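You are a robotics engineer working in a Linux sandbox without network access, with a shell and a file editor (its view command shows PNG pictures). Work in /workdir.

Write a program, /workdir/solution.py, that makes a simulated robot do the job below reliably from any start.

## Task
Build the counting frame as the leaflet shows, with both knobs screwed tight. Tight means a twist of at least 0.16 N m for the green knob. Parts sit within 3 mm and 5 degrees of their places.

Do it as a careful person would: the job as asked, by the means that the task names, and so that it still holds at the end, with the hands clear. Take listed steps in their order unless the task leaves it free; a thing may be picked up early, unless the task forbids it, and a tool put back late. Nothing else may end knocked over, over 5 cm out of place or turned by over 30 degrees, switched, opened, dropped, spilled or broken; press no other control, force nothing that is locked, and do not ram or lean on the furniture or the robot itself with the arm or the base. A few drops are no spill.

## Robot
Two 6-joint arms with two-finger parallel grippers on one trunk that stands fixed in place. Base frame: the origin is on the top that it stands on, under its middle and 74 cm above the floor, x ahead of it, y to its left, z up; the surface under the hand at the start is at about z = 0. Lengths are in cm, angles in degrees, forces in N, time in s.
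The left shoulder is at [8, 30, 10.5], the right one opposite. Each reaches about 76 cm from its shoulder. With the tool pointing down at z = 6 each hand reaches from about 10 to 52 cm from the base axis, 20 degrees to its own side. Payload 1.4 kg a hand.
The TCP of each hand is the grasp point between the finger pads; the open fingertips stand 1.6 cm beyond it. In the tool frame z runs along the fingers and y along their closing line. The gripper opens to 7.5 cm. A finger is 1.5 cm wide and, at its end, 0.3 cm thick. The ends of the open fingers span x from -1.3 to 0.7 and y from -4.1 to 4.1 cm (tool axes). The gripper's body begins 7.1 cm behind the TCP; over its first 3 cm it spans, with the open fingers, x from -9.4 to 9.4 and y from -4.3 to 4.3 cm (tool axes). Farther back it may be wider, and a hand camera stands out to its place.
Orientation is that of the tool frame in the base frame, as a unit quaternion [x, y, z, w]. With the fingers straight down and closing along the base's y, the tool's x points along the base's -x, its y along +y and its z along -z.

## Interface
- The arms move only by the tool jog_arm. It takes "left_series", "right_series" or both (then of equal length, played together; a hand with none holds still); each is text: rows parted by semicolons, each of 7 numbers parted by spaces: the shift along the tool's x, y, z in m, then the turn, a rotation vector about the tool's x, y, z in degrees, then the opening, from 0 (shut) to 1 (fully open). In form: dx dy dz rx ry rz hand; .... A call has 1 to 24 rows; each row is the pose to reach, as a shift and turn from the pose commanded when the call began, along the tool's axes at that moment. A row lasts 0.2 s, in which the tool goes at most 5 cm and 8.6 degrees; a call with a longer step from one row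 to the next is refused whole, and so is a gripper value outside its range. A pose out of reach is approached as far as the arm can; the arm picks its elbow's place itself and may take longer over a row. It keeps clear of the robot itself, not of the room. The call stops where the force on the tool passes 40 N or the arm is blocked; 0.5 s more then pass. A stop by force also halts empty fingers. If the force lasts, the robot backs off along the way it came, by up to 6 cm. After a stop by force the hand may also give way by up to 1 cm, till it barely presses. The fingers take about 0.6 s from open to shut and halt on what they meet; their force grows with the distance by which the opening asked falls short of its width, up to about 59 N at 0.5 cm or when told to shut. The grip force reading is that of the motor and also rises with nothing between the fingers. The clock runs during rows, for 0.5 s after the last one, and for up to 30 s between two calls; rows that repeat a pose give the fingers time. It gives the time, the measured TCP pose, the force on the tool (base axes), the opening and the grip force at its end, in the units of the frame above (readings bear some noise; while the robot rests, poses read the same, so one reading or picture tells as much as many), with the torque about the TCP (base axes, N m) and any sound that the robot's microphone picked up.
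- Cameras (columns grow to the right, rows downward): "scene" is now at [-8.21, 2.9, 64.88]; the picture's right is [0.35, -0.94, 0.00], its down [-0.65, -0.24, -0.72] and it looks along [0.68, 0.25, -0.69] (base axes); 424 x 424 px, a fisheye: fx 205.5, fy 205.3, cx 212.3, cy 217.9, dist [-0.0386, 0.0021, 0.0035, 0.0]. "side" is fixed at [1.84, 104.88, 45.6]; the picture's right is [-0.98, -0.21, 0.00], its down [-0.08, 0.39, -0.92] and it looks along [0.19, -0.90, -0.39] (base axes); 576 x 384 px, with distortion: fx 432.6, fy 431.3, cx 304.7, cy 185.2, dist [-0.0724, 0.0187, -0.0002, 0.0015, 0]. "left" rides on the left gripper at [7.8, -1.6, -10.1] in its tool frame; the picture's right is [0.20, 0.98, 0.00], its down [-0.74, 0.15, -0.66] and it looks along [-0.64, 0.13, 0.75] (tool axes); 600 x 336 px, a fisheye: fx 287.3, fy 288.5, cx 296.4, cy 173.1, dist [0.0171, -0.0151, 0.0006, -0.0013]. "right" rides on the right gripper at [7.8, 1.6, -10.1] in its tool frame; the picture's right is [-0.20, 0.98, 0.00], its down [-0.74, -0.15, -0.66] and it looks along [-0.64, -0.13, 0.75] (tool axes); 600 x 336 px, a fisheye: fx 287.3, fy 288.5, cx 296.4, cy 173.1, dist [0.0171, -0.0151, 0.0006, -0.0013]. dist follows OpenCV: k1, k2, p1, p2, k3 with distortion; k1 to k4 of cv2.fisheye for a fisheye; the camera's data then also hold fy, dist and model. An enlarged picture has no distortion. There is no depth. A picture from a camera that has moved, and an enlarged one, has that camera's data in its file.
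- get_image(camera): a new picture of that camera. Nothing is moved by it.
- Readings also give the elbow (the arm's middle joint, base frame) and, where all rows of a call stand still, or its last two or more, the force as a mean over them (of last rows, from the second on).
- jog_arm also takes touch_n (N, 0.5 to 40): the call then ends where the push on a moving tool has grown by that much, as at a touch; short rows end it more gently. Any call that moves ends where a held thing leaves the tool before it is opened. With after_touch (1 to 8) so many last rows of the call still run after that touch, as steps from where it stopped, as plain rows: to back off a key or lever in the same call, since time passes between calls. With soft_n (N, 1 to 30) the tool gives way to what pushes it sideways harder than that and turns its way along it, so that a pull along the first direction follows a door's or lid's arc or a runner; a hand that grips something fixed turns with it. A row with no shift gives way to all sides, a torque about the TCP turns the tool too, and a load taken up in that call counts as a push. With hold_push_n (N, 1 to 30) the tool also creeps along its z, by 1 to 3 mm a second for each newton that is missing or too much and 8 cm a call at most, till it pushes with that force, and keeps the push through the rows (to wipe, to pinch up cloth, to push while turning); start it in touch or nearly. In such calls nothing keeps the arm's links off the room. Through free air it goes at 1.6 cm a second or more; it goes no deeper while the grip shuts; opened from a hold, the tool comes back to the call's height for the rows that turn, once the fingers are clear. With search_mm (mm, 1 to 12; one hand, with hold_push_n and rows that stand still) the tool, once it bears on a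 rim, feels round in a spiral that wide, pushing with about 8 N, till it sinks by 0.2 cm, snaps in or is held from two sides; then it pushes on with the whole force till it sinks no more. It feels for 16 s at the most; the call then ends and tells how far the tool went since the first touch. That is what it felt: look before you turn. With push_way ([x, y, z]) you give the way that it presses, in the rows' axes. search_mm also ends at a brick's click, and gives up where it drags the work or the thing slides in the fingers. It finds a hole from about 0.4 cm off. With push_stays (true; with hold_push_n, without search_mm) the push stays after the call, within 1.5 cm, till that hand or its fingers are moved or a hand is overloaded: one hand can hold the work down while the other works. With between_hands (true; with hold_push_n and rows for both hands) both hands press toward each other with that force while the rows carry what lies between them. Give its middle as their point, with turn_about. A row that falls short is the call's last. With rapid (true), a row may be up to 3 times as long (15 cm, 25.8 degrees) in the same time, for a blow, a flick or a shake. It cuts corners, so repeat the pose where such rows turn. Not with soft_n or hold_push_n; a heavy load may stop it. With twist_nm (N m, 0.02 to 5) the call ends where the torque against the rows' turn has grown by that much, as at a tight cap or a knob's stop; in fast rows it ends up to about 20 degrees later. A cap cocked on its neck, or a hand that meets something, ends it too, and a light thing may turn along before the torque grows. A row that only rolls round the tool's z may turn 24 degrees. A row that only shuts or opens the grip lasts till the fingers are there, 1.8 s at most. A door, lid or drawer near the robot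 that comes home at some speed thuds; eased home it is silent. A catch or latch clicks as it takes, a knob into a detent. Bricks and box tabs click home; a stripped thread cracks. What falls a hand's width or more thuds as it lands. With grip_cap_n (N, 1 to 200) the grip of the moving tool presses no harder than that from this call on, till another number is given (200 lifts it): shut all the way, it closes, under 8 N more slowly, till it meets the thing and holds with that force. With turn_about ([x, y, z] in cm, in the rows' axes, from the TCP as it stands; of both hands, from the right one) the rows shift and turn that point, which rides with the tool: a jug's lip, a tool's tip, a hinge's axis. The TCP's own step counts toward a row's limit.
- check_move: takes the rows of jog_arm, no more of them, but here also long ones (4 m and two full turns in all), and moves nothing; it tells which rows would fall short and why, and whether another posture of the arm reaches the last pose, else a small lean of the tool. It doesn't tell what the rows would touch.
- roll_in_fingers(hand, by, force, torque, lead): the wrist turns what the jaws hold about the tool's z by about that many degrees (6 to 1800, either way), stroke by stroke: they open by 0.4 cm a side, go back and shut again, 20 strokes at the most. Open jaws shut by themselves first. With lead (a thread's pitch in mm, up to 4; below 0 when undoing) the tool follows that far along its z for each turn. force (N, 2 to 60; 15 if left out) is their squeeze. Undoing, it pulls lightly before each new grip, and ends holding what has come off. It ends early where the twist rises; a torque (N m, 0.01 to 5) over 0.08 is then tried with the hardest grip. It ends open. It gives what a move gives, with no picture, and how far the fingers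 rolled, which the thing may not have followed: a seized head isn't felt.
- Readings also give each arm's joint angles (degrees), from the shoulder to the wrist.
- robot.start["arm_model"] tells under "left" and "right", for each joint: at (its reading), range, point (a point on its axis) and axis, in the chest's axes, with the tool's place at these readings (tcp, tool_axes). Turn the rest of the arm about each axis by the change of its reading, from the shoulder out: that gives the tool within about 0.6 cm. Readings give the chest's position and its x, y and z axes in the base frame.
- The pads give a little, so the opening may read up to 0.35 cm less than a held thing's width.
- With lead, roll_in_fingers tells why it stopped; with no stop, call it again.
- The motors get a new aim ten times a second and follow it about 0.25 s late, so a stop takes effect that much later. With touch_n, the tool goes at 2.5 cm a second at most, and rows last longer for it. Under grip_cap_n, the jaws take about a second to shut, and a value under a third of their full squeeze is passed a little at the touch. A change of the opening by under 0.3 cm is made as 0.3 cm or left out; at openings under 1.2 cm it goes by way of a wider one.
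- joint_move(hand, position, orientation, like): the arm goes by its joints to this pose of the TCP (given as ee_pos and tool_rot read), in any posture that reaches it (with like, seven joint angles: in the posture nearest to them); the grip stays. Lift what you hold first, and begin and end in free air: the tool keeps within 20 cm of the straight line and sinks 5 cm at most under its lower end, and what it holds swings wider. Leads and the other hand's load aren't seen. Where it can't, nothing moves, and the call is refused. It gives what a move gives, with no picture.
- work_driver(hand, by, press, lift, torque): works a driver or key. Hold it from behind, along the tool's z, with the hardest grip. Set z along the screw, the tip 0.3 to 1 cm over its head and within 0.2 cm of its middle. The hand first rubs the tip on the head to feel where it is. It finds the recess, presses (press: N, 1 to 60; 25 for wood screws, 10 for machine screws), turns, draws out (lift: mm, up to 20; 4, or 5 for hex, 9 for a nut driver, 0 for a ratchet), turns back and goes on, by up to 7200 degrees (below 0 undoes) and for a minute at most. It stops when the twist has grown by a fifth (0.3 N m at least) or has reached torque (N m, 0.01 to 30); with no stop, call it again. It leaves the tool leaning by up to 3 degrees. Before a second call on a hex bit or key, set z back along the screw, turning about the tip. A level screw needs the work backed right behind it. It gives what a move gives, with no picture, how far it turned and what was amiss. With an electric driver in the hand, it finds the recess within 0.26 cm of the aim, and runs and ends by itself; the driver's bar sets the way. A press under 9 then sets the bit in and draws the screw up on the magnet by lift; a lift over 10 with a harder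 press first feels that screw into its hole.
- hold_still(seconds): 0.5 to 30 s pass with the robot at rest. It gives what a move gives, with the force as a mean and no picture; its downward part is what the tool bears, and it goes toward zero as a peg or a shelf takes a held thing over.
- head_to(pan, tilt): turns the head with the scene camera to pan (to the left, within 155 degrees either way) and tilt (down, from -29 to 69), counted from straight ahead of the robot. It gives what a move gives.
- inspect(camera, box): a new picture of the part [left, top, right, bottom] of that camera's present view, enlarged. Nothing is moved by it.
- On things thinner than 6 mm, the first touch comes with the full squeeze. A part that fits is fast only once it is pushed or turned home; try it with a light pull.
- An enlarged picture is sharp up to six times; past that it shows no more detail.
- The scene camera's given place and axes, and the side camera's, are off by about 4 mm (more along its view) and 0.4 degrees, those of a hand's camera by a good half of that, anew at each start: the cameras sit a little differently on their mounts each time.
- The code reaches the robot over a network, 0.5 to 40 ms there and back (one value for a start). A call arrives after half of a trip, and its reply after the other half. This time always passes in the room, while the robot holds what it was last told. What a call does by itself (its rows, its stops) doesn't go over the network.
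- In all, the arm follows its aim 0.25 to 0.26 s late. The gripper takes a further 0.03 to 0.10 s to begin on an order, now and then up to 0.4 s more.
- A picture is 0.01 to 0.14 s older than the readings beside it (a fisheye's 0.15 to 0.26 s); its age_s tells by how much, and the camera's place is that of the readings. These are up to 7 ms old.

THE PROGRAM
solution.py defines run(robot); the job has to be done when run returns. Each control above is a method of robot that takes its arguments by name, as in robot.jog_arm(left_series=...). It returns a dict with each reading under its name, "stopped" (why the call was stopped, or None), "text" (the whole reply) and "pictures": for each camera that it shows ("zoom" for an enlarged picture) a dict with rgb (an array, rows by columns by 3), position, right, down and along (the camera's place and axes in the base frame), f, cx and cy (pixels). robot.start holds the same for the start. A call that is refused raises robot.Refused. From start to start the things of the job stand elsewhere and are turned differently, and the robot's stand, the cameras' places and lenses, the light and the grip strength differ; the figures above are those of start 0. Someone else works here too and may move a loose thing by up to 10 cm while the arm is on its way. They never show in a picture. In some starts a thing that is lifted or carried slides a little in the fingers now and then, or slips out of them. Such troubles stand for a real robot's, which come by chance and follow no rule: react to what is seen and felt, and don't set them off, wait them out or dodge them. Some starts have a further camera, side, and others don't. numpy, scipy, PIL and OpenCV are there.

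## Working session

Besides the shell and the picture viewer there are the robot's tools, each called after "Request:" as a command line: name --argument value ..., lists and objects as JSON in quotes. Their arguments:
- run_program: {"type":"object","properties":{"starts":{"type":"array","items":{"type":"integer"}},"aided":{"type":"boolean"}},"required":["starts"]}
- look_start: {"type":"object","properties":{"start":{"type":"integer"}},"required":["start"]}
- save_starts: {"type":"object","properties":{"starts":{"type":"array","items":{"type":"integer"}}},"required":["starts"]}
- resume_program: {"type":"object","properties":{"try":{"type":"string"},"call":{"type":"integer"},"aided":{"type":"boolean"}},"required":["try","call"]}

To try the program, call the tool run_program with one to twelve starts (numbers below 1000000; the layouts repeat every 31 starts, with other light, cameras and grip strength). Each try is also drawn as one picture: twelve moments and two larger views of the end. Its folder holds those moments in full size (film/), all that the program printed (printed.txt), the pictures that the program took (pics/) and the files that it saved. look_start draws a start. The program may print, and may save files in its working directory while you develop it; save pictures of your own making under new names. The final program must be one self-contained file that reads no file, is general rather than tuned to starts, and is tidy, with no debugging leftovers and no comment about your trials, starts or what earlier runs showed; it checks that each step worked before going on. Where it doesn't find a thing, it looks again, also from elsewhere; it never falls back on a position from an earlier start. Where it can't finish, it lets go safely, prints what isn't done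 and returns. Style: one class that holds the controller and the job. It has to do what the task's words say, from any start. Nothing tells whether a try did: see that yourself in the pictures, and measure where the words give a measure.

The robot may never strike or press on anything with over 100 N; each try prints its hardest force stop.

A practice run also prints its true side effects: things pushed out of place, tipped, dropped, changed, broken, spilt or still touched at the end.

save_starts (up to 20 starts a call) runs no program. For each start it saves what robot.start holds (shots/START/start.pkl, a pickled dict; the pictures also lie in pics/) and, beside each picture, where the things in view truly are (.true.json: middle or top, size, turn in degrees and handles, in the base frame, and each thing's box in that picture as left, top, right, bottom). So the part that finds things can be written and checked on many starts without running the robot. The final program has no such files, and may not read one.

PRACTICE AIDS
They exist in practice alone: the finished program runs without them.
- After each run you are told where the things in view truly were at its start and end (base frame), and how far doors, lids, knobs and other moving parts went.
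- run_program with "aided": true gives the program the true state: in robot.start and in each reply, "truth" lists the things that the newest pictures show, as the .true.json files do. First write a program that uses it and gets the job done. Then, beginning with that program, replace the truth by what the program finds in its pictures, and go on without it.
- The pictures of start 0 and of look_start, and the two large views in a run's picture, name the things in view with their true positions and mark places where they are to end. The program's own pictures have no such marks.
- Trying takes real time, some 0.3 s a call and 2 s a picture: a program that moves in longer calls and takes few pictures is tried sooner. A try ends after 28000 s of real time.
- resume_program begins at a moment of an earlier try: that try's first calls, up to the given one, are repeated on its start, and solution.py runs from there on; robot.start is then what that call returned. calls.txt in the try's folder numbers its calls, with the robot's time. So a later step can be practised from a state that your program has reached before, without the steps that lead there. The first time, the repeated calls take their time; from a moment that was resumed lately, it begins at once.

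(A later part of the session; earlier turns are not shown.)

Request:
run_program --starts '[93,95,100,104,106,107,108,112,113,116,118,159]'

```text
start 93: the program ran to its end; ended at 1424 s after 833 calls; force stops 0; side effects: none; picture: runs/044_start93/film.png
truly, at the start (base frame, cm): counting frame base middle [20.0, -1.2, 9.3], turned 74.0 degrees; wooden rod middle [36.1, 1.7, 8.5], turned -99.0 degrees; wooden rod middle [35.4, -2.8, 8.5], turned -99.0 degrees; wooden rod middle [34.8, -7.2, 8.5], turned -99.0 degrees; red wooden bead middle [24.2, 50.7, 1.8], turned -105.0 degrees; red wooden bead middle [16.4, 46.1, 1.8], turned -105.0 degrees; yellow wooden bead middle [19.7, 58.5, 1.8], turned -105.0 degrees; yellow wooden bead middle [28.8, 42.9, 1.8], turned -105.0 degrees; yellow wooden bead middle [25.9, 56.9, 1.8], turned -105.0 degrees; blue wooden bead middle [18.1, 52.3, 1.8], turned -105.0 degrees; blue wooden bead middle [22.6, 44.5, 1.8], turned -105.0 degrees; blue wooden bead middle [32.1, 55.2, 1.8], turned -105.0 degrees; blue wooden bead middle [30.4, 49.0, 1.8], turned -105.0 degrees; top rail middle [37.8, 20.9, 0.9], turned -75.0 degrees; green knob middle [16.0, 20.3, 1.2], turned 100.0 degrees; green knob middle [37.0, -17.0, 1.2], turned 162.0 degrees
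truly, at the end (base frame, cm): counting frame base middle [20.1, -1.4, 9.3], turned 74.0 degrees; wooden rod middle [21.5, 3.4, 8.7], turned -72.0 degrees; wooden rod middle [20.1, -1.4, 8.7], turned -85.0 degrees; wooden rod middle [18.7, -6.2, 8.7], turned -85.0 degrees; red wooden bead middle [18.7, -6.1, 4.1], turned 138.0 degrees; red wooden bead middle [18.8, -6.1, 6.7], turned 91.0 degrees; yellow wooden bead middle [20.0, -1.4, 6.7], turned 135.0 degrees; yellow wooden bead middle [20.2, -1.4, 4.1], turned 159.0 degrees; yellow wooden bead middle [20.1, -1.4, 9.3], turned 154.0 degrees; blue wooden bead middle [21.5, 3.4, 4.1], turned 105.0 degrees; blue wooden bead middle [21.6, 3.4, 11.9], turned 106.0 degrees; blue wooden bead middle [21.6, 3.4, 9.3], turned 140.0 degrees; blue wooden bead middle [21.6, 3.4, 6.7], turned 139.0 degrees; top rail middle [20.2, -1.3, 16.7], turned -106.0 degrees; green knob middle [22.9, 8.0, 18.7], turned 93.0 degrees; green knob middle [17.4, -10.8, 18.7], turned -157.0 degrees
The counting frame is built.

start 95: the program ran to its end; ended at 1527 s after 896 calls; force stops 0; side effects: none; picture: runs/044_start95/film.png
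truly, at the start (base frame, cm): counting frame base middle [29.1, 1.7, 9.3], turned -72.0 degrees; wooden rod middle [46.7, -17.0, 8.5], turned -104.0 degrees; wooden rod middle [46.5, -21.5, 8.5], turned -105.0 degrees; wooden rod middle [45.3, -25.6, 8.5], turned -102.0 degrees; red wooden bead middle [26.9, 36.7, 1.8], turned -86.0 degrees; red wooden bead middle [21.0, 29.8, 1.8], turned -86.0 degrees; yellow wooden bead middle [20.1, 42.6, 1.8], turned -86.0 degrees; yellow wooden bead middle [33.8, 30.7, 1.8], turned -86.0 degrees; yellow wooden bead middle [26.5, 43.0, 1.8], turned -86.0 degrees; blue wooden bead middle [20.6, 36.2, 1.8], turned -86.0 degrees; blue wooden bead middle [27.4, 30.3, 1.8], turned -86.0 degrees; blue wooden bead middle [32.9, 43.5, 1.8], turned -86.0 degrees; blue wooden bead middle [33.3, 37.1, 1.8], turned -86.0 degrees; top rail middle [42.1, 4.3, 0.9], turned -98.0 degrees; green knob middle [35.6, -14.5, 1.2], turned 60.0 degrees; green knob middle [30.6, -34.1, 1.2], turned 83.0 degrees
truly, at the end (base frame, cm): counting frame base middle [28.8, 1.7, 9.3], turned -75.0 degrees; wooden rod middle [28.8, 1.7, 8.7], turned -74.0 degrees; wooden rod middle [27.5, 6.5, 8.7], turned -29.0 degrees; wooden rod middle [30.1, -3.2, 8.7], turned -103.0 degrees; red wooden bead middle [27.5, 6.6, 4.1], turned -172.0 degrees; red wooden bead middle [27.5, 6.5, 6.7], turned -178.0 degrees; yellow wooden bead middle [28.8, 1.6, 9.3], turned 136.0 degrees; yellow wooden bead middle [28.8, 1.6, 4.1], turned -138.0 degrees; yellow wooden bead middle [28.8, 1.6, 6.7], turned 165.0 degrees; blue wooden bead middle [30.1, -3.2, 11.9], turned 153.0 degrees; blue wooden bead middle [30.1, -3.2, 9.3], turned -178.0 degrees; blue wooden bead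 middle [30.2, -3.1, 6.7], turned -178.0 degrees; blue wooden bead middle [30.1, -3.2, 4.1], turned -168.0 degrees; top rail middle [28.8, 1.6, 16.7], turned -75.0 degrees; green knob middle [31.4, -7.8, 18.7], turned 80.0 degrees; green knob middle [26.2, 11.1, 18.7], turned 169.0 degrees
The counting frame is built.

start 100: the program ran to its end; ended at 1430 s after 838 calls; force stops 0; side effects: none; picture: runs/044_start100/film.png
truly, at the start (base frame, cm): counting frame base middle [27.3, -3.6, 9.3], turned -90.0 degrees; wooden rod middle [33.8, -31.7, 8.5], turned -92.0 degrees; wooden rod middle [33.6, -36.2, 8.5], turned -92.0 degrees; wooden rod middle [33.5, -40.7, 8.5], turned -92.0 degrees; red wooden bead middle [30.3, 26.0, 1.8], turned -127.0 degrees; red wooden bead middle [21.3, 24.7, 1.8], turned -127.0 degrees; yellow wooden bead middle [29.0, 35.0, 1.8], turned -127.0 degrees; yellow wooden bead middle [31.6, 17.1, 1.8], turned -127.0 degrees; yellow wooden bead middle [34.1, 31.2, 1.8], turned -127.0 degrees; blue wooden bead middle [25.1, 29.9, 1.8], turned -127.0 degrees; blue wooden bead middle [26.5, 20.9, 1.8], turned -127.0 degrees; blue wooden bead middle [39.2, 27.4, 1.8], turned -127.0 degrees; blue wooden bead middle [35.4, 22.2, 1.8], turned -127.0 degrees; top rail middle [40.1, -2.9, 0.9], turned 111.0 degrees; green knob middle [16.7, -25.8, 1.2], turned 67.0 degrees; green knob middle [15.9, -2.1, 1.2], turned 67.0 degrees
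truly, at the end (base frame, cm): counting frame base middle [27.3, -3.5, 9.3], turned -94.0 degrees; wooden rod middle [27.0, -8.5, 8.7], turned -22.0 degrees; wooden rod middle [27.3, -3.5, 8.7], turned -36.0 degrees; wooden rod middle [27.6, 1.5, 8.7], turned -19.0 degrees; red wooden bead middle [27.7, 1.5, 6.7], turned 154.0 degrees; red wooden bead middle [27.7, 1.4, 4.1], turned -127.0 degrees; yellow wooden bead middle [27.3, -3.5, 6.7], turned 139.0 degrees; yellow wooden bead middle [27.3, -3.6, 9.3], turned 170.0 degrees; yellow wooden bead middle [27.3, -3.5, 4.1], turned -174.0 degrees; blue wooden bead middle [27.0, -8.5, 6.7], turned 140.0 degrees; blue wooden bead middle [27.0, -8.4, 4.1], turned -144.0 degrees; blue wooden bead middle [27.0, -8.5, 11.9], turned 170.0 degrees; blue wooden bead middle [27.0, -8.5, 9.3], turned 170.0 degrees; top rail middle [27.3, -3.6, 16.7], turned 87.0 degrees; green knob middle [26.7, -13.3, 18.7], turned 107.0 degrees; green knob middle [27.9, 6.3, 18.7], turned 92.0 degrees
The counting frame is built.

start 104: the program ran to its end; ended at 1532 s after 893 calls; force stops 0; side effects: none; picture: runs/044_start104/film.png
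truly, at the start (base frame, cm): counting frame base middle [25.7, 4.6, 9.3], turned -100.0 degrees; wooden rod middle [34.1, -15.9, 8.5], turned -85.0 degrees; wooden rod middle [34.5, -20.4, 8.5], turned -85.0 degrees; wooden rod middle [34.9, -24.9, 8.5], turned -85.0 degrees; red wooden bead middle [28.9, 31.4, 1.8], turned -83.0 degrees; red wooden bead middle [23.4, 24.3, 1.8], turned -83.0 degrees; yellow wooden bead middle [21.8, 37.0, 1.8], turned -83.0 degrees; yellow wooden bead middle [36.1, 25.9, 1.8], turned -83.0 degrees; yellow wooden bead middle [28.1, 37.8, 1.8], turned -83.0 degrees; blue wooden bead middle [22.6, 30.6, 1.8], turned -83.0 degrees; blue wooden bead middle [29.7, 25.1, 1.8], turned -83.0 degrees; blue wooden bead middle [34.5, 38.6, 1.8], turned -83.0 degrees; blue wooden bead middle [35.3, 32.2, 1.8], turned -83.0 degrees; top rail middle [38.4, 1.5, 0.9], turned -81.0 degrees; green knob middle [15.2, -0.2, 1.2], turned -114.0 degrees; green knob middle [19.8, -12.7, 1.2], turned -138.0 degrees
truly, at the end (base frame, cm): counting frame base middle [26.3, 5.0, 9.3], turned -99.0 degrees; wooden rod middle [27.0, 9.9, 8.7], turned -35.0 degrees; wooden rod middle [25.5, 0.0, 8.7], turned -20.0 degrees; wooden rod middle [26.2, 5.0, 8.7], turned -36.0 degrees; red wooden bead middle [27.1, 9.9, 6.7], turned -155.0 degrees; red wooden bead middle [27.0, 9.9, 4.1], turned -96.0 degrees; yellow wooden bead middle [26.3, 4.9, 9.3], turned 158.0 degrees; yellow wooden bead middle [26.3, 4.9, 4.1], turned -141.0 degrees; yellow wooden bead middle [26.3, 4.9, 6.7], turned -128.0 degrees; blue wooden bead middle [25.6, 0.0, 11.9], turned 174.0 degrees; blue wooden bead middle [25.6, 0.0, 4.1], turned -140.0 degrees; blue wooden bead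 middle [25.6, 0.0, 9.3], turned -157.0 degrees; blue wooden bead middle [25.6, 0.1, 6.7], turned -159.0 degrees; top rail middle [26.2, 5.0, 16.7], turned -99.0 degrees; green knob middle [27.8, 14.6, 18.7], turned -51.0 degrees; green knob middle [24.7, -4.7, 18.7], turned -132.0 degrees
The counting frame is built.

start 106: the program ran to its end; ended at 1535 s after 907 calls; force stops 0; side effects: none; picture: runs/044_start106/film.png
truly, at the start (base frame, cm): counting frame base middle [15.1, -8.0, 9.3], turned -146.0 degrees; wooden rod middle [31.9, -36.1, 8.5], turned -90.0 degrees; wooden rod middle [31.9, -40.6, 8.5], turned -90.0 degrees; wooden rod middle [31.9, -45.1, 8.5], turned -90.0 degrees; red wooden bead middle [28.0, 13.6, 1.8], turned -93.0 degrees; red wooden bead middle [21.3, 7.5, 1.8], turned -93.0 degrees; yellow wooden bead middle [22.0, 20.3, 1.8], turned -93.0 degrees; yellow wooden bead middle [34.1, 6.9, 1.8], turned -93.0 degrees; yellow wooden bead middle [28.4, 20.0, 1.8], turned -93.0 degrees; blue wooden bead middle [21.6, 13.9, 1.8], turned -93.0 degrees; blue wooden bead middle [27.7, 7.2, 1.8], turned -93.0 degrees; blue wooden bead middle [34.7, 19.7, 1.8], turned -93.0 degrees; blue wooden bead middle [34.4, 13.3, 1.8], turned -93.0 degrees; top rail middle [39.6, -12.4, 0.9], turned 71.0 degrees; green knob middle [13.5, -37.5, 1.2], turned 124.0 degrees; green knob middle [43.3, -36.8, 1.2], turned 162.0 degrees
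truly, at the end (base frame, cm): counting frame base middle [15.2, -8.2, 9.3], turned -147.0 degrees; wooden rod middle [11.0, -10.9, 8.7], turned -25.0 degrees; wooden rod middle [15.2, -8.2, 8.7], turned -12.0 degrees; wooden rod middle [19.4, -5.4, 8.7], turned -11.0 degrees; red wooden bead middle [19.3, -5.5, 6.7], turned -93.0 degrees; red wooden bead middle [19.3, -5.5, 4.1], turned -94.0 degrees; yellow wooden bead middle [15.2, -8.1, 4.1], turned -109.0 degrees; yellow wooden bead middle [15.2, -8.2, 9.3], turned -85.0 degrees; yellow wooden bead middle [15.2, -8.1, 6.7], turned -102.0 degrees; blue wooden bead middle [11.0, -10.9, 6.7], turned -109.0 degrees; blue wooden bead middle [11.0, -10.8, 4.1], turned -153.0 degrees; blue wooden bead middle [11.0, -10.8, 11.9], turned 179.0 degrees; blue wooden bead middle [11.0, -10.8, 9.3], turned -93.0 degrees; top rail middle [15.2, -8.1, 16.7], turned 33.0 degrees; green knob middle [6.9, -13.5, 18.7], turned -171.0 degrees; green knob middle [23.4, -2.8, 18.7], turned -117.0 degrees
The counting frame is built.

start 107: the program ran to its end; ended at 1749 s after 980 calls; force stops 0; side effects: none; picture: runs/044_start107/film.png
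truly, at the start (base frame, cm): counting frame base middle [21.8, 18.7, 9.3], turned -178.0 degrees; wooden rod middle [30.5, -13.4, 8.5], turned -99.0 degrees; wooden rod middle [29.8, -17.9, 8.5], turned -99.0 degrees; wooden rod middle [29.0, -21.9, 8.5], turned -100.0 degrees; red wooden bead middle [25.3, 43.7, 1.8], turned -81.0 degrees; red wooden bead middle [20.0, 36.3, 1.8], turned -81.0 degrees; yellow wooden bead middle [18.0, 49.0, 1.8], turned -81.0 degrees; yellow wooden bead middle [32.7, 38.4, 1.8], turned -81.0 degrees; yellow wooden bead middle [24.3, 50.0, 1.8], turned -81.0 degrees; blue wooden bead middle [19.0, 42.6, 1.8], turned -81.0 degrees; blue wooden bead middle [26.3, 37.3, 1.8], turned -81.0 degrees; blue wooden bead middle [30.6, 51.0, 1.8], turned -81.0 degrees; blue wooden bead middle [31.7, 44.7, 1.8], turned -81.0 degrees; top rail middle [41.3, 11.9, 0.9], turned 73.0 degrees; green knob middle [10.9, 4.7, 1.2], turned -120.0 degrees; green knob middle [30.7, 9.5, 1.2], turned -166.0 degrees
truly, at the end (base frame, cm): counting frame base middle [21.7, 19.0, 9.3], turned -176.0 degrees; wooden rod middle [26.7, 19.4, 8.7], turned -61.0 degrees; wooden rod middle [16.7, 18.7, 8.7], turned -29.0 degrees; wooden rod middle [21.7, 19.0, 8.7], turned -72.0 degrees; red wooden bead middle [26.7, 19.4, 4.1], turned -153.0 degrees; red wooden bead middle [26.6, 19.4, 6.7], turned -165.0 degrees; yellow wooden bead middle [21.8, 19.0, 9.3], turned -180.0 degrees; yellow wooden bead middle [21.8, 19.0, 4.1], turned -124.0 degrees; yellow wooden bead middle [21.8, 19.0, 6.7], turned -140.0 degrees; blue wooden bead middle [16.7, 18.7, 11.9], turned 161.0 degrees; blue wooden bead middle [16.7, 18.7, 9.3], turned -154.0 degrees; blue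 wooden bead middle [16.7, 18.7, 6.7], turned -152.0 degrees; blue wooden bead middle [16.7, 18.7, 4.1], turned -138.0 degrees; top rail middle [21.7, 19.0, 16.7], turned -176.0 degrees; green knob middle [11.9, 18.3, 18.7], turned -145.0 degrees; green knob middle [31.5, 19.8, 18.7], turned -157.0 degrees
The counting frame is built.

start 108: the program ran to its end; ended at 1601 s after 927 calls; force stops 0; side effects: none; picture: runs/044_start108/film.png
truly, at the start (base frame, cm): counting frame base middle [21.0, -6.1, 9.3], turned 179.0 degrees; wooden rod middle [42.7, -16.2, 8.5], turned -92.0 degrees; wooden rod middle [42.6, -20.7, 8.5], turned -92.0 degrees; wooden rod middle [42.5, -25.2, 8.5], turned -92.0 degrees; red wooden bead middle [27.9, 35.0, 1.8], turned -100.0 degrees; red wooden bead middle [20.5, 29.8, 1.8], turned -100.0 degrees; yellow wooden bead middle [22.7, 42.4, 1.8], turned -100.0 degrees; yellow wooden bead middle [33.1, 27.6, 1.8], turned -100.0 degrees; yellow wooden bead middle [29.0, 41.3, 1.8], turned -100.0 degrees; blue wooden bead middle [21.6, 36.1, 1.8], turned -100.0 degrees; blue wooden bead middle [26.8, 28.7, 1.8], turned -100.0 degrees; blue wooden bead middle [35.3, 40.3, 1.8], turned -100.0 degrees; blue wooden bead middle [34.2, 33.9, 1.8], turned -100.0 degrees; top rail middle [33.6, 10.5, 0.9], turned -172.0 degrees; green knob middle [39.0, -2.9, 1.2], turned -121.0 degrees; green knob middle [32.7, -26.2, 1.2], turned -168.0 degrees
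truly, at the end (base frame, cm): counting frame base middle [21.0, -6.2, 9.3], turned -180.0 degrees; wooden rod middle [26.0, -6.2, 8.7], turned -76.0 degrees; wooden rod middle [16.0, -6.3, 8.7], turned -15.0 degrees; wooden rod middle [21.0, -6.2, 8.7], turned -33.0 degrees; red wooden bead middle [26.0, -6.3, 4.1], turned 172.0 degrees; red wooden bead middle [26.0, -6.2, 6.7], turned -159.0 degrees; yellow wooden bead middle [21.1, -6.2, 9.3], turned 94.0 degrees; yellow wooden bead middle [21.0, -6.2, 4.1], turned -174.0 degrees; yellow wooden bead middle [21.0, -6.2, 6.7], turned 170.0 degrees; blue wooden bead middle [16.1, -6.3, 6.7], turned 115.0 degrees; blue wooden bead middle [16.1, -6.3, 9.3], turned 116.0 degrees; blue wooden bead middle [16.1, -6.2, 4.1], turned 158.0 degrees; blue wooden bead middle [16.1, -6.3, 11.9], turned 142.0 degrees; top rail middle [21.0, -6.2, 16.7], turned -180.0 degrees; green knob middle [11.2, -6.3, 18.7], turned -109.0 degrees; green knob middle [30.8, -6.2, 18.7], turned -98.0 degrees
Setback: the blue 2 is not where it was.
The counting frame is built.

start 112: the program ran to its end; ended at 1442 s after 849 calls; force stops 0; side effects: none; picture: runs/044_start112/film.png
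truly, at the start (base frame, cm): counting frame base middle [28.5, -3.9, 9.3], turned -79.0 degrees; wooden rod middle [46.5, -26.7, 8.5], turned -73.0 degrees; wooden rod middle [47.8, -31.0, 8.5], turned -73.0 degrees; wooden rod middle [49.1, -35.9, 8.5], turned -61.0 degrees; red wooden bead middle [32.0, 26.4, 1.8], turned -72.0 degrees; red wooden bead middle [27.8, 18.3, 1.8], turned -72.0 degrees; yellow wooden bead middle [23.9, 30.5, 1.8], turned -72.0 degrees; yellow wooden bead middle [40.0, 22.3, 1.8], turned -72.0 degrees; yellow wooden bead middle [30.0, 32.5, 1.8], turned -72.0 degrees; blue wooden bead middle [25.9, 24.4, 1.8], turned -72.0 degrees; blue wooden bead middle [33.9, 20.3, 1.8], turned -72.0 degrees; blue wooden bead middle [36.1, 34.5, 1.8], turned -72.0 degrees; blue wooden bead middle [38.0, 28.4, 1.8], turned -72.0 degrees; top rail middle [38.2, -7.3, 0.9], turned -90.0 degrees; green knob middle [44.5, -10.6, 1.2], turned 121.0 degrees; green knob middle [17.7, -11.3, 1.2], turned -124.0 degrees
truly, at the end (base frame, cm): counting frame base middle [28.2, -3.9, 9.3], turned -80.0 degrees; wooden rod middle [29.0, -8.8, 8.7], turned -1.0 degrees; wooden rod middle [27.3, 1.1, 8.7], turned 8.0 degrees; wooden rod middle [28.2, -3.9, 8.7], turned -42.0 degrees; red wooden bead middle [27.2, 1.1, 6.7], turned -133.0 degrees; red wooden bead middle [27.3, 1.1, 4.1], turned -58.0 degrees; yellow wooden bead middle [28.2, -3.9, 9.3], turned -168.0 degrees; yellow wooden bead middle [28.2, -3.8, 6.7], turned -133.0 degrees; yellow wooden bead middle [28.2, -3.9, 4.1], turned -167.0 degrees; blue wooden bead middle [29.0, -8.7, 11.9], turned -73.0 degrees; blue wooden bead middle [29.0, -8.7, 4.1], turned -105.0 degrees; blue wooden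 bead middle [29.0, -8.7, 6.7], turned -133.0 degrees; blue wooden bead middle [29.0, -8.7, 9.3], turned -133.0 degrees; top rail middle [28.2, -3.9, 16.7], turned -80.0 degrees; green knob middle [29.8, -13.5, 18.7], turned 130.0 degrees; green knob middle [26.5, 5.8, 18.7], turned -86.0 degrees
The counting frame is built.

start 113: the program ran to its end; ended at 1636 s after 948 calls; force stops 0; side effects: none; picture: runs/044_start113/film.png
truly, at the start (base frame, cm): counting frame base middle [24.1, -9.0, 9.3], turned -92.0 degrees; wooden rod middle [41.0, -31.3, 8.5], turned -95.0 degrees; wooden rod middle [40.6, -35.8, 8.5], turned -95.0 degrees; wooden rod middle [40.2, -40.2, 8.5], turned -95.0 degrees; red wooden bead middle [27.5, 26.9, 1.8], turned -125.0 degrees; red wooden bead middle [18.6, 25.4, 1.8], turned -125.0 degrees; yellow wooden bead middle [26.0, 35.9, 1.8], turned -125.0 degrees; yellow wooden bead middle [29.0, 18.0, 1.8], turned -125.0 degrees; yellow wooden bead middle [31.2, 32.1, 1.8], turned -125.0 degrees; blue wooden bead middle [22.3, 30.6, 1.8], turned -125.0 degrees; blue wooden bead middle [23.8, 21.7, 1.8], turned -125.0 degrees; blue wooden bead middle [36.4, 28.4, 1.8], turned -125.0 degrees; blue wooden bead middle [32.7, 23.2, 1.8], turned -125.0 degrees; top rail middle [37.9, -11.0, 0.9], turned 62.0 degrees; green knob middle [31.3, -28.6, 1.2], turned -42.0 degrees; green knob middle [22.0, -27.8, 1.2], turned 110.0 degrees
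truly, at the end (base frame, cm): counting frame base middle [22.3, -8.3, 9.3], turned -102.0 degrees; wooden rod middle [22.3, -8.3, 8.7], turned -31.0 degrees; wooden rod middle [21.3, -13.2, 8.7], turned -31.0 degrees; wooden rod middle [23.3, -3.4, 8.7], turned -32.0 degrees; red wooden bead middle [23.2, -3.4, 6.7], turned 133.0 degrees; red wooden bead middle [23.2, -3.4, 4.1], turned -180.0 degrees; yellow wooden bead middle [22.2, -8.2, 6.7], turned 124.0 degrees; yellow wooden bead middle [22.2, -8.3, 9.3], turned -79.0 degrees; yellow wooden bead middle [22.3, -8.2, 4.1], turned -179.0 degrees; blue wooden bead middle [21.2, -13.2, 11.9], turned 95.0 degrees; blue wooden bead middle [21.3, -13.1, 4.1], turned -149.0 degrees; blue wooden bead middle [21.3, -13.1, 9.3], turned 150.0 degrees; blue wooden bead middle [21.3, -13.1, 6.7], turned 151.0 degrees; top rail middle [22.3, -8.3, 16.7], turned 78.0 degrees; green knob middle [24.2, 1.3, 18.7], turned 32.0 degrees; green knob middle [20.3, -17.9, 18.7], turned 59.0 degrees
The counting frame is built.

start 116: the program ran to its end; ended at 1665 s after 935 calls; force stops 0; side effects: none; picture: runs/044_start116/film.png
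truly, at the start (base frame, cm): counting frame base middle [20.8, 8.1, 9.3], turned 169.0 degrees; wooden rod middle [28.5, -11.3, 8.5], turned -79.0 degrees; wooden rod middle [29.3, -15.7, 8.5], turned -79.0 degrees; wooden rod middle [30.2, -20.1, 8.5], turned -79.0 degrees; red wooden bead middle [28.5, 29.5, 1.8], turned -87.0 degrees; red wooden bead middle [22.5, 22.7, 1.8], turned -87.0 degrees; yellow wooden bead middle [21.8, 35.5, 1.8], turned -87.0 degrees; yellow wooden bead middle [35.2, 23.4, 1.8], turned -87.0 degrees; yellow wooden bead middle [28.2, 35.9, 1.8], turned -87.0 degrees; blue wooden bead middle [22.1, 29.1, 1.8], turned -87.0 degrees; blue wooden bead middle [28.8, 23.1, 1.8], turned -87.0 degrees; blue wooden bead middle [34.6, 36.2, 1.8], turned -87.0 degrees; blue wooden bead middle [34.9, 29.8, 1.8], turned -87.0 degrees; top rail middle [39.7, -6.9, 0.9], turned -93.0 degrees; green knob middle [12.2, -6.5, 1.2], turned -58.0 degrees; green knob middle [32.4, -38.5, 1.2], turned -139.0 degrees
truly, at the end (base frame, cm): counting frame base middle [21.1, 9.4, 9.3], turned 163.0 degrees; wooden rod middle [25.9, 8.0, 8.7], turned -66.0 degrees; wooden rod middle [21.1, 9.4, 8.7], turned -28.0 degrees; wooden rod middle [16.3, 10.8, 8.7], turned -30.0 degrees; red wooden bead middle [25.9, 7.9, 4.1], turned -156.0 degrees; red wooden bead middle [25.9, 8.0, 6.7], turned -154.0 degrees; yellow wooden bead middle [21.1, 9.4, 9.3], turned 151.0 degrees; yellow wooden bead middle [21.0, 9.4, 4.1], turned 168.0 degrees; yellow wooden bead middle [21.1, 9.5, 6.7], turned 114.0 degrees; blue wooden bead middle [16.3, 10.8, 11.9], turned -77.0 degrees; blue wooden bead middle [16.3, 10.8, 4.1], turned -137.0 degrees; blue wooden bead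 middle [16.3, 10.8, 9.3], turned -153.0 degrees; blue wooden bead middle [16.2, 10.8, 6.7], turned -138.0 degrees; top rail middle [21.1, 9.4, 16.7], turned -17.0 degrees; green knob middle [30.5, 6.6, 18.7], turned -16.0 degrees; green knob middle [11.7, 12.2, 18.7], turned -42.0 degrees
The counting frame is built.

start 118: the program ran to its end; ended at 1537 s after 919 calls; force stops 0; side effects: none; picture: runs/044_start118/film.png
truly, at the start (base frame, cm): counting frame base middle [24.2, -2.5, 9.3], turned 106.0 degrees; wooden rod middle [43.3, -15.8, 8.5], turned -124.0 degrees; wooden rod middle [40.9, -19.6, 8.5], turned -126.0 degrees; wooden rod middle [38.4, -23.4, 8.5], turned -134.0 degrees; red wooden bead middle [33.3, 34.6, 1.8], turned -75.0 degrees; red wooden bead middle [28.7, 26.8, 1.8], turned -75.0 degrees; yellow wooden bead middle [25.5, 39.1, 1.8], turned -75.0 degrees; yellow wooden bead middle [41.1, 30.0, 1.8], turned -75.0 degrees; yellow wooden bead middle [31.7, 40.8, 1.8], turned -75.0 degrees; blue wooden bead middle [27.1, 33.0, 1.8], turned -75.0 degrees; blue wooden bead middle [34.9, 28.4, 1.8], turned -75.0 degrees; blue wooden bead middle [37.9, 42.4, 1.8], turned -75.0 degrees; blue wooden bead middle [39.5, 36.2, 1.8], turned -75.0 degrees; top rail middle [34.7, 15.7, 0.9], turned 171.0 degrees; green knob middle [41.5, -8.0, 1.2], turned -69.0 degrees; green knob middle [37.6, 7.0, 1.2], turned -132.0 degrees
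truly, at the end (base frame, cm): counting frame base middle [23.4, -2.4, 9.3], turned 104.0 degrees; wooden rod middle [24.6, -7.3, 8.7], turned -95.0 degrees; wooden rod middle [23.4, -2.4, 8.7], turned -82.0 degrees; wooden rod middle [22.2, 2.4, 8.7], turned -59.0 degrees; red wooden bead middle [24.5, -7.3, 4.1], turned -135.0 degrees; red wooden bead middle [24.5, -7.3, 6.7], turned -153.0 degrees; yellow wooden bead middle [23.4, -2.4, 9.3], turned 171.0 degrees; yellow wooden bead middle [23.3, -2.4, 6.7], turned -153.0 degrees; yellow wooden bead middle [23.4, -2.4, 4.1], turned -152.0 degrees; blue wooden bead middle [22.2, 2.5, 6.7], turned -169.0 degrees; blue wooden bead middle [22.2, 2.5, 4.1], turned -135.0 degrees; blue wooden bead middle [22.2, 2.5, 11.9], turned -153.0 degrees; blue wooden bead middle [22.2, 2.5, 9.3], turned -153.0 degrees; top rail middle [23.4, -2.4, 16.7], turned 104.0 degrees; green knob middle [21.0, 7.1, 18.7], turned -69.0 degrees; green knob middle [25.7, -11.9, 18.7], turned -156.0 degrees
The counting frame is built.

start 159: the program ran to its end; ended at 1865 s after 1079 calls; force stops 0; side effects: none; picture: runs/044_start159/film.png
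truly, at the start (base frame, cm): counting frame base middle [22.4, 23.7, 9.3], turned -68.0 degrees; wooden rod middle [27.9, -3.4, 8.5], turned -91.0 degrees; wooden rod middle [27.8, -7.9, 8.5], turned -91.0 degrees; wooden rod middle [27.8, -12.4, 8.5], turned -91.0 degrees; red wooden bead middle [35.0, 53.8, 1.8], turned -112.0 degrees; red wooden bead middle [26.6, 50.3, 1.8], turned -112.0 degrees; yellow wooden bead middle [31.5, 62.2, 1.8], turned -112.0 degrees; yellow wooden bead middle [38.4, 45.5, 1.8], turned -112.0 degrees; yellow wooden bead middle [37.4, 59.7, 1.8], turned -112.0 degrees; blue wooden bead middle [29.0, 56.3, 1.8], turned -112.0 degrees; blue wooden bead middle [32.5, 47.9, 1.8], turned -112.0 degrees; blue wooden bead middle [43.3, 57.3, 1.8], turned -112.0 degrees; blue wooden bead middle [40.9, 51.4, 1.8], turned -112.0 degrees; top rail middle [37.2, 24.8, 0.9], turned -89.0 degrees; green knob middle [47.0, -4.5, 1.2], turned -169.0 degrees; green knob middle [18.0, 6.2, 1.2], turned -38.0 degrees
truly, at the end (base frame, cm): counting frame base middle [23.7, 26.2, 9.3], turned -90.0 degrees; wooden rod middle [23.7, 26.2, 8.7], turned -33.0 degrees; wooden rod middle [23.7, 31.2, 8.7], turned -12.0 degrees; wooden rod middle [23.6, 21.2, 8.7], turned -43.0 degrees; red wooden bead middle [23.8, 31.2, 6.7], turned -149.0 degrees; red wooden bead middle [23.7, 31.2, 4.1], turned -149.0 degrees; yellow wooden bead middle [23.7, 26.3, 4.1], turned -159.0 degrees; yellow wooden bead middle [23.7, 26.3, 9.3], turned -133.0 degrees; yellow wooden bead middle [23.6, 26.3, 6.7], turned -163.0 degrees; blue wooden bead middle [23.6, 21.2, 4.1], turned 153.0 degrees; blue wooden bead middle [23.6, 21.2, 6.7], turned 166.0 degrees;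 blue wooden bead middle [23.6, 21.2, 11.9], turned 166.0 degrees; blue wooden bead middle [23.6, 21.2, 9.3], turned 151.0 degrees; top rail middle [23.7, 26.2, 16.7], turned -90.0 degrees; green knob middle [23.7, 36.0, 18.7], turned -119.0 degrees; green knob middle [23.6, 16.4, 18.7], turned -24.0 degrees
Setback: the blue 4 is not where it was.
Setback: the left hand has no room to turn the knob 2.
The counting frame is built.
```

```bash
cd /workdir && cp solution.py fallback_044.py && ls runs/044_start159 | head && tail -25 runs/044_start159/calls.txt | cut -c1-200
```

```text
calls.txt
film
film.png
pics
printed.txt
solution.py
1055 1837.1 s jog_arm
1056 1838.6 s jog_arm
1057 1840.2 s jog_arm
1058 1841.3 s jog_arm
1059 1842.5 s jog_arm
1060 1843.7 s jog_arm
1061 1844.8 s jog_arm
1062 1845.8 s jog_arm
1063 1848.3 s jog_arm
1064 1848.3 s get_image
1065 1850.6 s jog_arm
1066 1852.1 s jog_arm
1067 1857.5 s jog_arm
1068 1860.2 s jog_arm
1069 1861.7 s head_to
1070 1862.8 s hold_still
1071 1862.8 s get_image
1072 1862.9 s get_image
1073 1862.9 s inspect
1074 1863.0 s inspect
1075 1863.0 s inspect
1076 1863.1 s inspect
1077 1863.2 s inspect
1078 1863.2 s inspect
1079 1865.2 s inspect
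```

View /workdir/runs/044_start159/film.png

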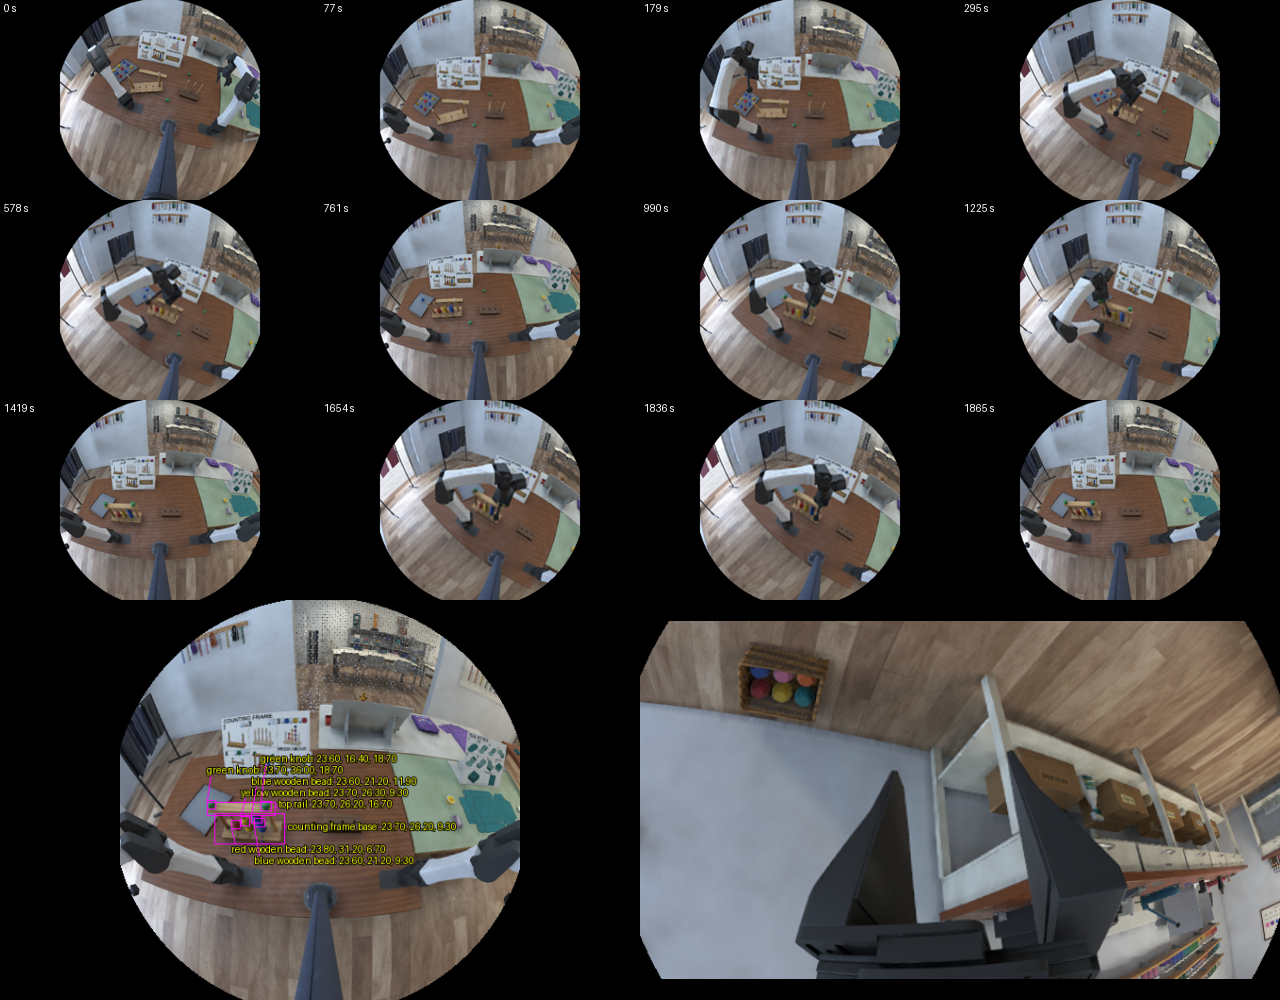

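```bash
cd /workdir && cat > t72.py <<'EOF'
import glob,re,numpy as np
rows=[]
for f in sorted(glob.glob('runs/04[123]_start*/log.txt')):
    blocks=open(f).read().split('\n== ')
    for b in blocks:
        if not b.startswith('tighten') or '  done' not in b: continue
        sw=re.findall(r'swing (\d+) (\d+) None \[.*?\] M \[(.*?)\] F \[(.*?)\].*?true \[(.*?)\] yaw (\S+) tilt.*true \[(.*?)\] yaw (\S+)',b)
        M=np.array([[float(x) for x in s[2].split(',')] for s in sw]); 
        if len(M)<4: continue
        idle=np.median(M[:,2]); t=[int(s[1]) for s in sw]
        rows.append((M[-1,2]-idle,))
        print(f.split('/')[1],f'idle {idle:.2f}',' '.join(f'{a}:{m-idle:.2f}' for a,m in zip(t[-6:],M[-6:,2])),'F',sw[-1][3])
r=np.array(rows); print(len(r),r.min(),np.median(r),r.max())
EOF
python3 t72.py
```

```text
041_start18 idle 0.12 0:0.00 0:0.01 0:0.03 0:0.16 0:0.22 0:0.30 F -3.0, 2.6, 5.7
041_start18 idle 0.11 0:-0.00 0:-0.00 0:0.03 0:0.15 0:0.17 0:0.30 F 1.0, -3.9, 12.7
041_start26 idle 0.10 0:0.03 0:0.00 0:-0.01 0:0.05 0:0.20 0:0.31 F 0.0, -3.6, 10.2
041_start26 idle 0.13 0:0.00 0:0.04 0:0.09 0:0.12 0:0.19 0:0.39 F 3.9, 4.8, 10.9
041_start27 idle 0.12 0:0.02 0:-0.06 0:-0.03 0:0.04 0:0.21 0:0.35 F 3.2, 1.6, 12.3
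041_start27 idle 0.12 0:0.01 0:-0.02 0:0.04 0:0.09 0:0.16 0:0.33 F 3.1, 0.1, 11.4
041_start29 idle 0.12 0:0.02 0:0.08 0:0.15 0:0.23 0:0.25 0:0.44 F -1.5, -2.6, 5.4
041_start29 idle 0.11 0:0.02 0:-0.02 0:0.07 0:0.19 0:0.26 0:0.38 F -4.2, 1.8, 6.2
041_start30 idle 0.10 0:0.01 0:-0.01 0:0.11 0:0.10 0:0.22 0:0.29 F 1.4, -1.4, 12.9
041_start30 idle 0.11 0:0.02 0:0.02 0:0.07 0:0.15 0:0.27 0:0.34 F -3.9, -0.5, 5.7
041_start39 idle 0.08 0:0.04 0:0.10 0:0.19 0:0.16 0:0.24 0:0.46 F 2.6, -0.7, 10.7
041_start39 idle 0.10 0:0.14 0:0.22 0:0.25 0:0.25 0:0.23 0:0.40 F -3.3, 0.1, 5.5
041_start40 idle 0.09 0:0.00 0:0.02 0:0.09 0:0.13 0:0.23 0:0.32 F 3.1, -1.3, 10.3
041_start40 idle 0.09 0:0.01 0:-0.02 0:0.08 0:0.13 0:0.22 0:0.32 F -2.0, -2.8, 11.9
041_start43 idle 0.12 0:0.00 0:-0.03 0:0.06 0:0.05 0:0.19 0:0.31 F 1.6, -7.2, 6.9
041_start43 idle 0.08 0:0.03 0:0.00 0:0.02 0:0.15 0:0.16 0:0.29 F 0.8, -3.2, 10.0
041_start47 idle 0.12 0:-0.04 0:0.01 0:0.02 0:0.14 0:0.23 0:0.34 F -1.3, -3.8, 9.3
041_start47 idle 0.09 0:0.03 0:0.05 0:0.10 0:0.16 0:0.20 0:0.29 F -2.5, -3.5, 6.3
041_start52 idle 0.12 0:0.01 0:0.00 0:0.00 0:0.10 0:0.20 0:0.29 F -4.2, -0.1, 6.7
041_start52 idle 0.11 0:0.02 0:0.02 0:-0.01 0:0.09 0:0.22 0:0.30 F 3.8, 5.2, 11.7
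041_start53 idle 0.09 0:0.05 0:0.05 0:0.10 0:0.14 0:0.18 0:0.30 F -4.9, -0.8, 7.4
041_start53 idle 0.09 0:0.03 0:-0.02 0:0.02 0:0.07 0:0.20 0:0.32 F -0.4, -4.5, 11.1
042_start32 idle 0.11 0:0.00 0:-0.02 0:0.02 0:0.06 0:0.20 0:0.31 F 2.7, 5.6, 11.4
042_start32 idle 0.11 0:-0.01 0:-0.01 0:0.03 0:0.12 0:0.18 0:0.29 F -0.5, -4.0, 9.7
042_start34 idle 0.11 0:0.01 0:-0.01 0:0.01 0:0.11 0:0.17 0:0.33 F 1.0, -3.2, 10.9
042_start34 idle 0.08 0:0.03 0:0.02 0:-0.06 0:0.08 0:0.21 0:0.32 F 0.2, -0.9, 10.8
042_start37 idle 0.11 0:0.00 0:0.00 0:0.03 0:0.11 0:0.17 0:0.29 F 1.1, -5.0, 6.2
042_start37 idle 0.11 0:0.00 0:-0.01 0:0.12 0:0.12 0:0.20 0:0.33 F 0.8, -3.2, 12.0
042_start44 idle 0.15 0:0.01 0:0.01 0:0.15 0:0.15 0:0.18 0:0.41 F 1.5, -3.8, 5.0
042_start44 idle 0.13 0:0.00 0:0.08 0:0.22 0:0.15 0:0.25 0:0.30 F 2.4, -0.1, 6.1
042_start48 idle 0.11 0:0.12 0:0.17 0:0.23 0:0.18 0:0.17 0:0.38 F 2.6, -3.6, 4.5
042_start48 idle 0.11 0:-0.03 0:0.12 0:0.13 0:0.07 0:0.23 0:0.36 F 3.0, 0.6, 4.5
042_start57 idle 0.13 0:0.00 0:-0.02 0:-0.04 0:0.06 0:0.22 0:0.32 F 2.0, -4.6, 10.6
042_start57 idle 0.11 0:0.03 0:-0.03 0:0.13 0:0.17 0:0.21 0:0.36 F 3.5, 4.1, 10.8
042_start59 idle 0.07 0:0.10 0:0.17 0:0.20 0:0.22 0:0.15 0:0.28 F -4.8, 0.1, 11.3
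042_start59 idle 0.10 0:0.06 0:0.09 0:0.13 0:0.20 0:0.21 0:0.31 F -1.2, -3.8, 10.5
042_start66 idle 0.15 0:-0.04 0:0.00 0:0.12 0:0.06 0:0.23 0:0.32 F 2.1, -2.7, 11.8
042_start66 idle 0.10 0:0.04 0:0.00 0:0.01 0:0.11 0:0.19 0:0.33 F 2.7, -7.8, 7.4
042_start74 idle 0.11 0:0.01 0:0.05 0:0.12 0:0.14 0:0.30 0:0.32 F 2.7, 3.7, 10.1
042_start74 idle 0.10 0:-0.02 0:0.00 0:-0.02 0:0.08 0:0.24 0:0.32 F 1.7, -4.8, 8.9
042_start78 idle 0.11 0:0.01 0:0.01 0:0.02 0:0.17 0:0.21 0:0.36 F -1.5, -6.0, 11.3
042_start78 idle 0.11 0:-0.03 0:-0.01 0:0.02 0:0.11 0:0.19 0:0.29 F -0.7, -3.9, 6.2
042_start83 idle 0.12 0:0.00 0:0.02 0:0.03 0:0.18 0:0.23 0:0.34 F -2.0, -0.9, 7.6
042_start83 idle 0.12 0:0.00 0:-0.02 0:0.09 0:0.15 0:0.23 0:0.39 F 2.2, 3.6, 12.1
042_start84 idle 0.10 0:0.02 0:0.09 0:0.16 0:0.17 0:0.23 0:0.36 F -2.1, -0.4, 5.9
042_start84 idle 0.09 0:0.02 0:0.01 0:0.00 0:0.11 0:0.21 0:0.31 F -2.3, -2.5, 11.9
043_start128 idle 0.11 0:0.00 0:0.05 0:0.09 0:0.21 0:0.16 0:0.34 F 0.3, -2.0, 13.8
043_start128 idle 0.12 0:0.00 0:0.10 0:0.16 0:0.12 0:0.28 0:0.38 F -0.1, -5.2, 10.8
043_start36 idle 0.12 0:0.02 0:0.07 0:0.27 0:0.23 0:0.14 0:0.41 F 1.5, 2.3, 11.5
043_start36 idle 0.10 0:0.03 0:0.05 0:0.02 0:0.14 0:0.21 0:0.29 F 2.4, -2.1, 7.3
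043_start41 idle 0.08 0:0.21 0:0.19 0:0.15 0:0.06 0:0.45 0:0.53 F 3.8, -2.3, 13.0
043_start41 idle 0.11 0:0.01 0:-0.05 0:0.10 0:0.17 0:0.23 0:0.32 F -1.2, -4.1, 10.7
043_start63 idle 0.11 0:-0.02 0:0.00 0:0.09 0:0.19 0:0.26 0:0.37 F 0.1, -7.8, 6.1
043_start63 idle 0.10 0:0.04 0:0.14 0:0.20 0:0.05 0:0.43 0:0.58 F -3.6, -0.8, 4.3
043_start68 idle 0.10 0:0.00 0:0.01 0:0.02 0:0.14 0:0.16 0:0.30 F 0.3, -7.1, 5.6
043_start68 idle 0.11 0:0.01 0:-0.04 0:0.00 0:0.03 0:0.15 0:0.27 F 3.2, -1.8, 10.5
043_start79 idle 0.09 0:0.00 0:0.04 0:-0.04 0:0.06 0:0.18 0:0.34 F 2.9, -2.2, 10.3
043_start79 idle 0.09 0:0.00 0:0.05 0:0.05 0:0.23 0:0.21 0:0.34 F 3.9, -0.2, 5.9
043_start88 idle 0.13 0:0.01 0:0.01 0:-0.02 0:0.03 0:0.18 0:0.33 F 2.4, -5.2, 10.1
043_start88 idle 0.08 0:0.02 0:0.03 0:0.08 0:0.11 0:0.21 0:0.27 F -3.5, -3.0, 4.5
043_start90 idle 0.09 0:0.02 0:0.05 0:0.10 0:0.17 0:0.20 0:0.37 F -5.6, -0.9, 4.0
043_start90 idle 0.10 0:0.12 0:0.14 0:0.22 0:0.19 0:0.15 0:0.31 F -2.6, -5.0, 5.0
043_start97 idle 0.11 0:-0.00 0:0.06 0:-0.01 0:0.08 0:0.24 0:0.30 F 0.9, -1.2, 10.9
043_start97 idle 0.10 0:0.00 0:0.01 0:0.05 0:0.08 0:0.35 0:0.43 F -3.1, -6.0, 3.1
64 0.27 0.3225 0.5800000000000001
```

```bash
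cd /workdir && for r in 041_start27 042_start78 043_start75; do echo == $r; grep -B7 -A3 "has slipped" runs/$r/log.txt | cut -c1-200; grep -A40 "has slipped" runs/$r/log.txt | grep "rail: true" | head -1; done
```

```text
== 041_start27
  [487] glide [-0.11 -0.12 -0.1 ] rot [-0.1  0.3  0.1] F [-0.8, -1.1, 2.2]
  [487] at rail: true [38.5, -19.5, 0.9] yaw 102.0 tilt 0 | est-true [-0.02 -0.05 -0.05] lean 0.0
  [488] see right f287 base:0.17/106 [0. 0. 0.] rail:0.39/183 [ 0. -0. -0.]
  [490] glide [-0.19 -0.06 -0.11] rot [-0.1  0.8 -0. ] F [1.4, -0.6, -3.2]
  [491] confirm right ('rail',) 0.48/164 | 0.54/161 [-0.05  0.21 -1.01] 
  [491] taken: width 3.22 grip [4.69 0.07 0.7 ] rail: true [38.0, -19.3, 0.9] yaw 102.0 tilt 0 | est-true [ 0.15 -0.25  2.02] lean 6.6
  [492] !! stopped in row 1 (right hand): the held thing left the tool; the commanded pose is now the measured one ['stopped in row 1 (right hand): the held thing left the tool; the commanded pose is 
Setback: the rail has slipped out of the right hand.
  [495] glide [-0.1  -0.09  0.05] rot [-0.1  0.   0.1] F [-0.9, 1.5, -3.6]
  [497] travel right  [-140.   17.   62.   77.   88.   -1.] 4.1
  [508] see scene f637 base:0.64/245 [-0.03  0.06  0.  ]
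     rail: true [38.0, -19.3, 0.9] yaw 102.0 tilt 0 | est-true [-0.04 -0.08 -0.05] lean 0.0
== 042_start78
  [485] glide [0.1  0.11 0.01] rot [ 0.2 -0.2  0.1] F [-0.2, 2.0, 1.9]
  [485] at rail: true [40.8, -36.7, 0.9] yaw -97.0 tilt 0 | est-true [ 0.04  0.12 -0.05] lean 0.0
  [486] see right f287 rail:0.59/184 [-0.  0. -0.]
  [488] glide [-0.16 -0.    0.11] rot [0.1 0.9 0.2] F [-0.5, 1.5, -3.8]
  [489] confirm right ('rail',) 0.72/141 | 0.72/141 [ 0.09  0.04 -0.03] 
  [489] taken: width 3.15 grip [ 0.22 -0.    2.18] rail: true [40.8, -36.8, 4.1] yaw -97.0 tilt 1 | est-true [0.05 0.18 0.09] lean 1.0
  [490] !! stopped in row 4 (right hand): the held thing left the tool; the commanded pose is now the measured one ['stopped in row 4 (right hand): the held thing left the tool; the commanded pose is 
Setback: the rail has slipped out of the right hand.
  [493] glide [-0.13 -0.1   0.06] rot [ 0.1  0.3 -0.1] F [-7.1, -2.1, -3.8]
  [495] travel right  [-140.   14.   61.   83.   91.    3.] 2.9
  [506] see scene f664 base:0.64/236 [0.   0.02 0.  ]
     rail: true [41.2, -36.8, 0.9] yaw -93.0 tilt 0 | est-true [ 0.13  0.17 -0.05] lean 0.0
== 043_start75
  [473] glide [0.04 0.02 0.  ] rot [ 0.1 -0.3  0.2] F [0.7, -1.1, 2.0]
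  [473] at rail: true [39.6, -12.4, 0.9] yaw 71.0 tilt 0 | est-true [-0.01 -0.01 -0.05] lean 0.0
  [474] see right f287 base:0.43/94 [-0.01  0.02 -0.  ] rail:0.87/182 [-0.  0. -0.]
  [476] glide [-0.11 -0.08 -0.31] rot [-0.4  1.   0. ] F [1.6, -0.6, -4.1]
  [477] confirm right ('rail',) 0.87/146 | 0.86/144 [ 0.08 -0.01 -0.14] 
  [477] taken: width 3.14 grip [ 0.38 -0.    2.15] rail: true [39.5, -12.4, 3.5] yaw 71.0 tilt 1 | est-true [ 0.02 -0.14  0.08] lean 1.0
  [478] !! stopped in row 6 (right hand): the held thing left the tool; the commanded pose is now the measured one ['stopped in row 6 (right hand): the held thing left the tool; the commanded pose is 
Setback: the rail has slipped out of the right hand.
  [481] glide [-0.01  0.1   0.07] rot [-0.2  0.1 -0. ] F [0.8, 1.7, -3.2]
  [483] travel right  [-140.   15.   61.   75.   91.    1.] 2.4
  [494] see scene f658 base:0.63/266 [-0.02 -0.01  0.  ]
     rail: true [39.3, -12.7, 0.9] yaw 76.0 tilt 0 | est-true [-0.04  0.   -0.05] lean 0.0
```

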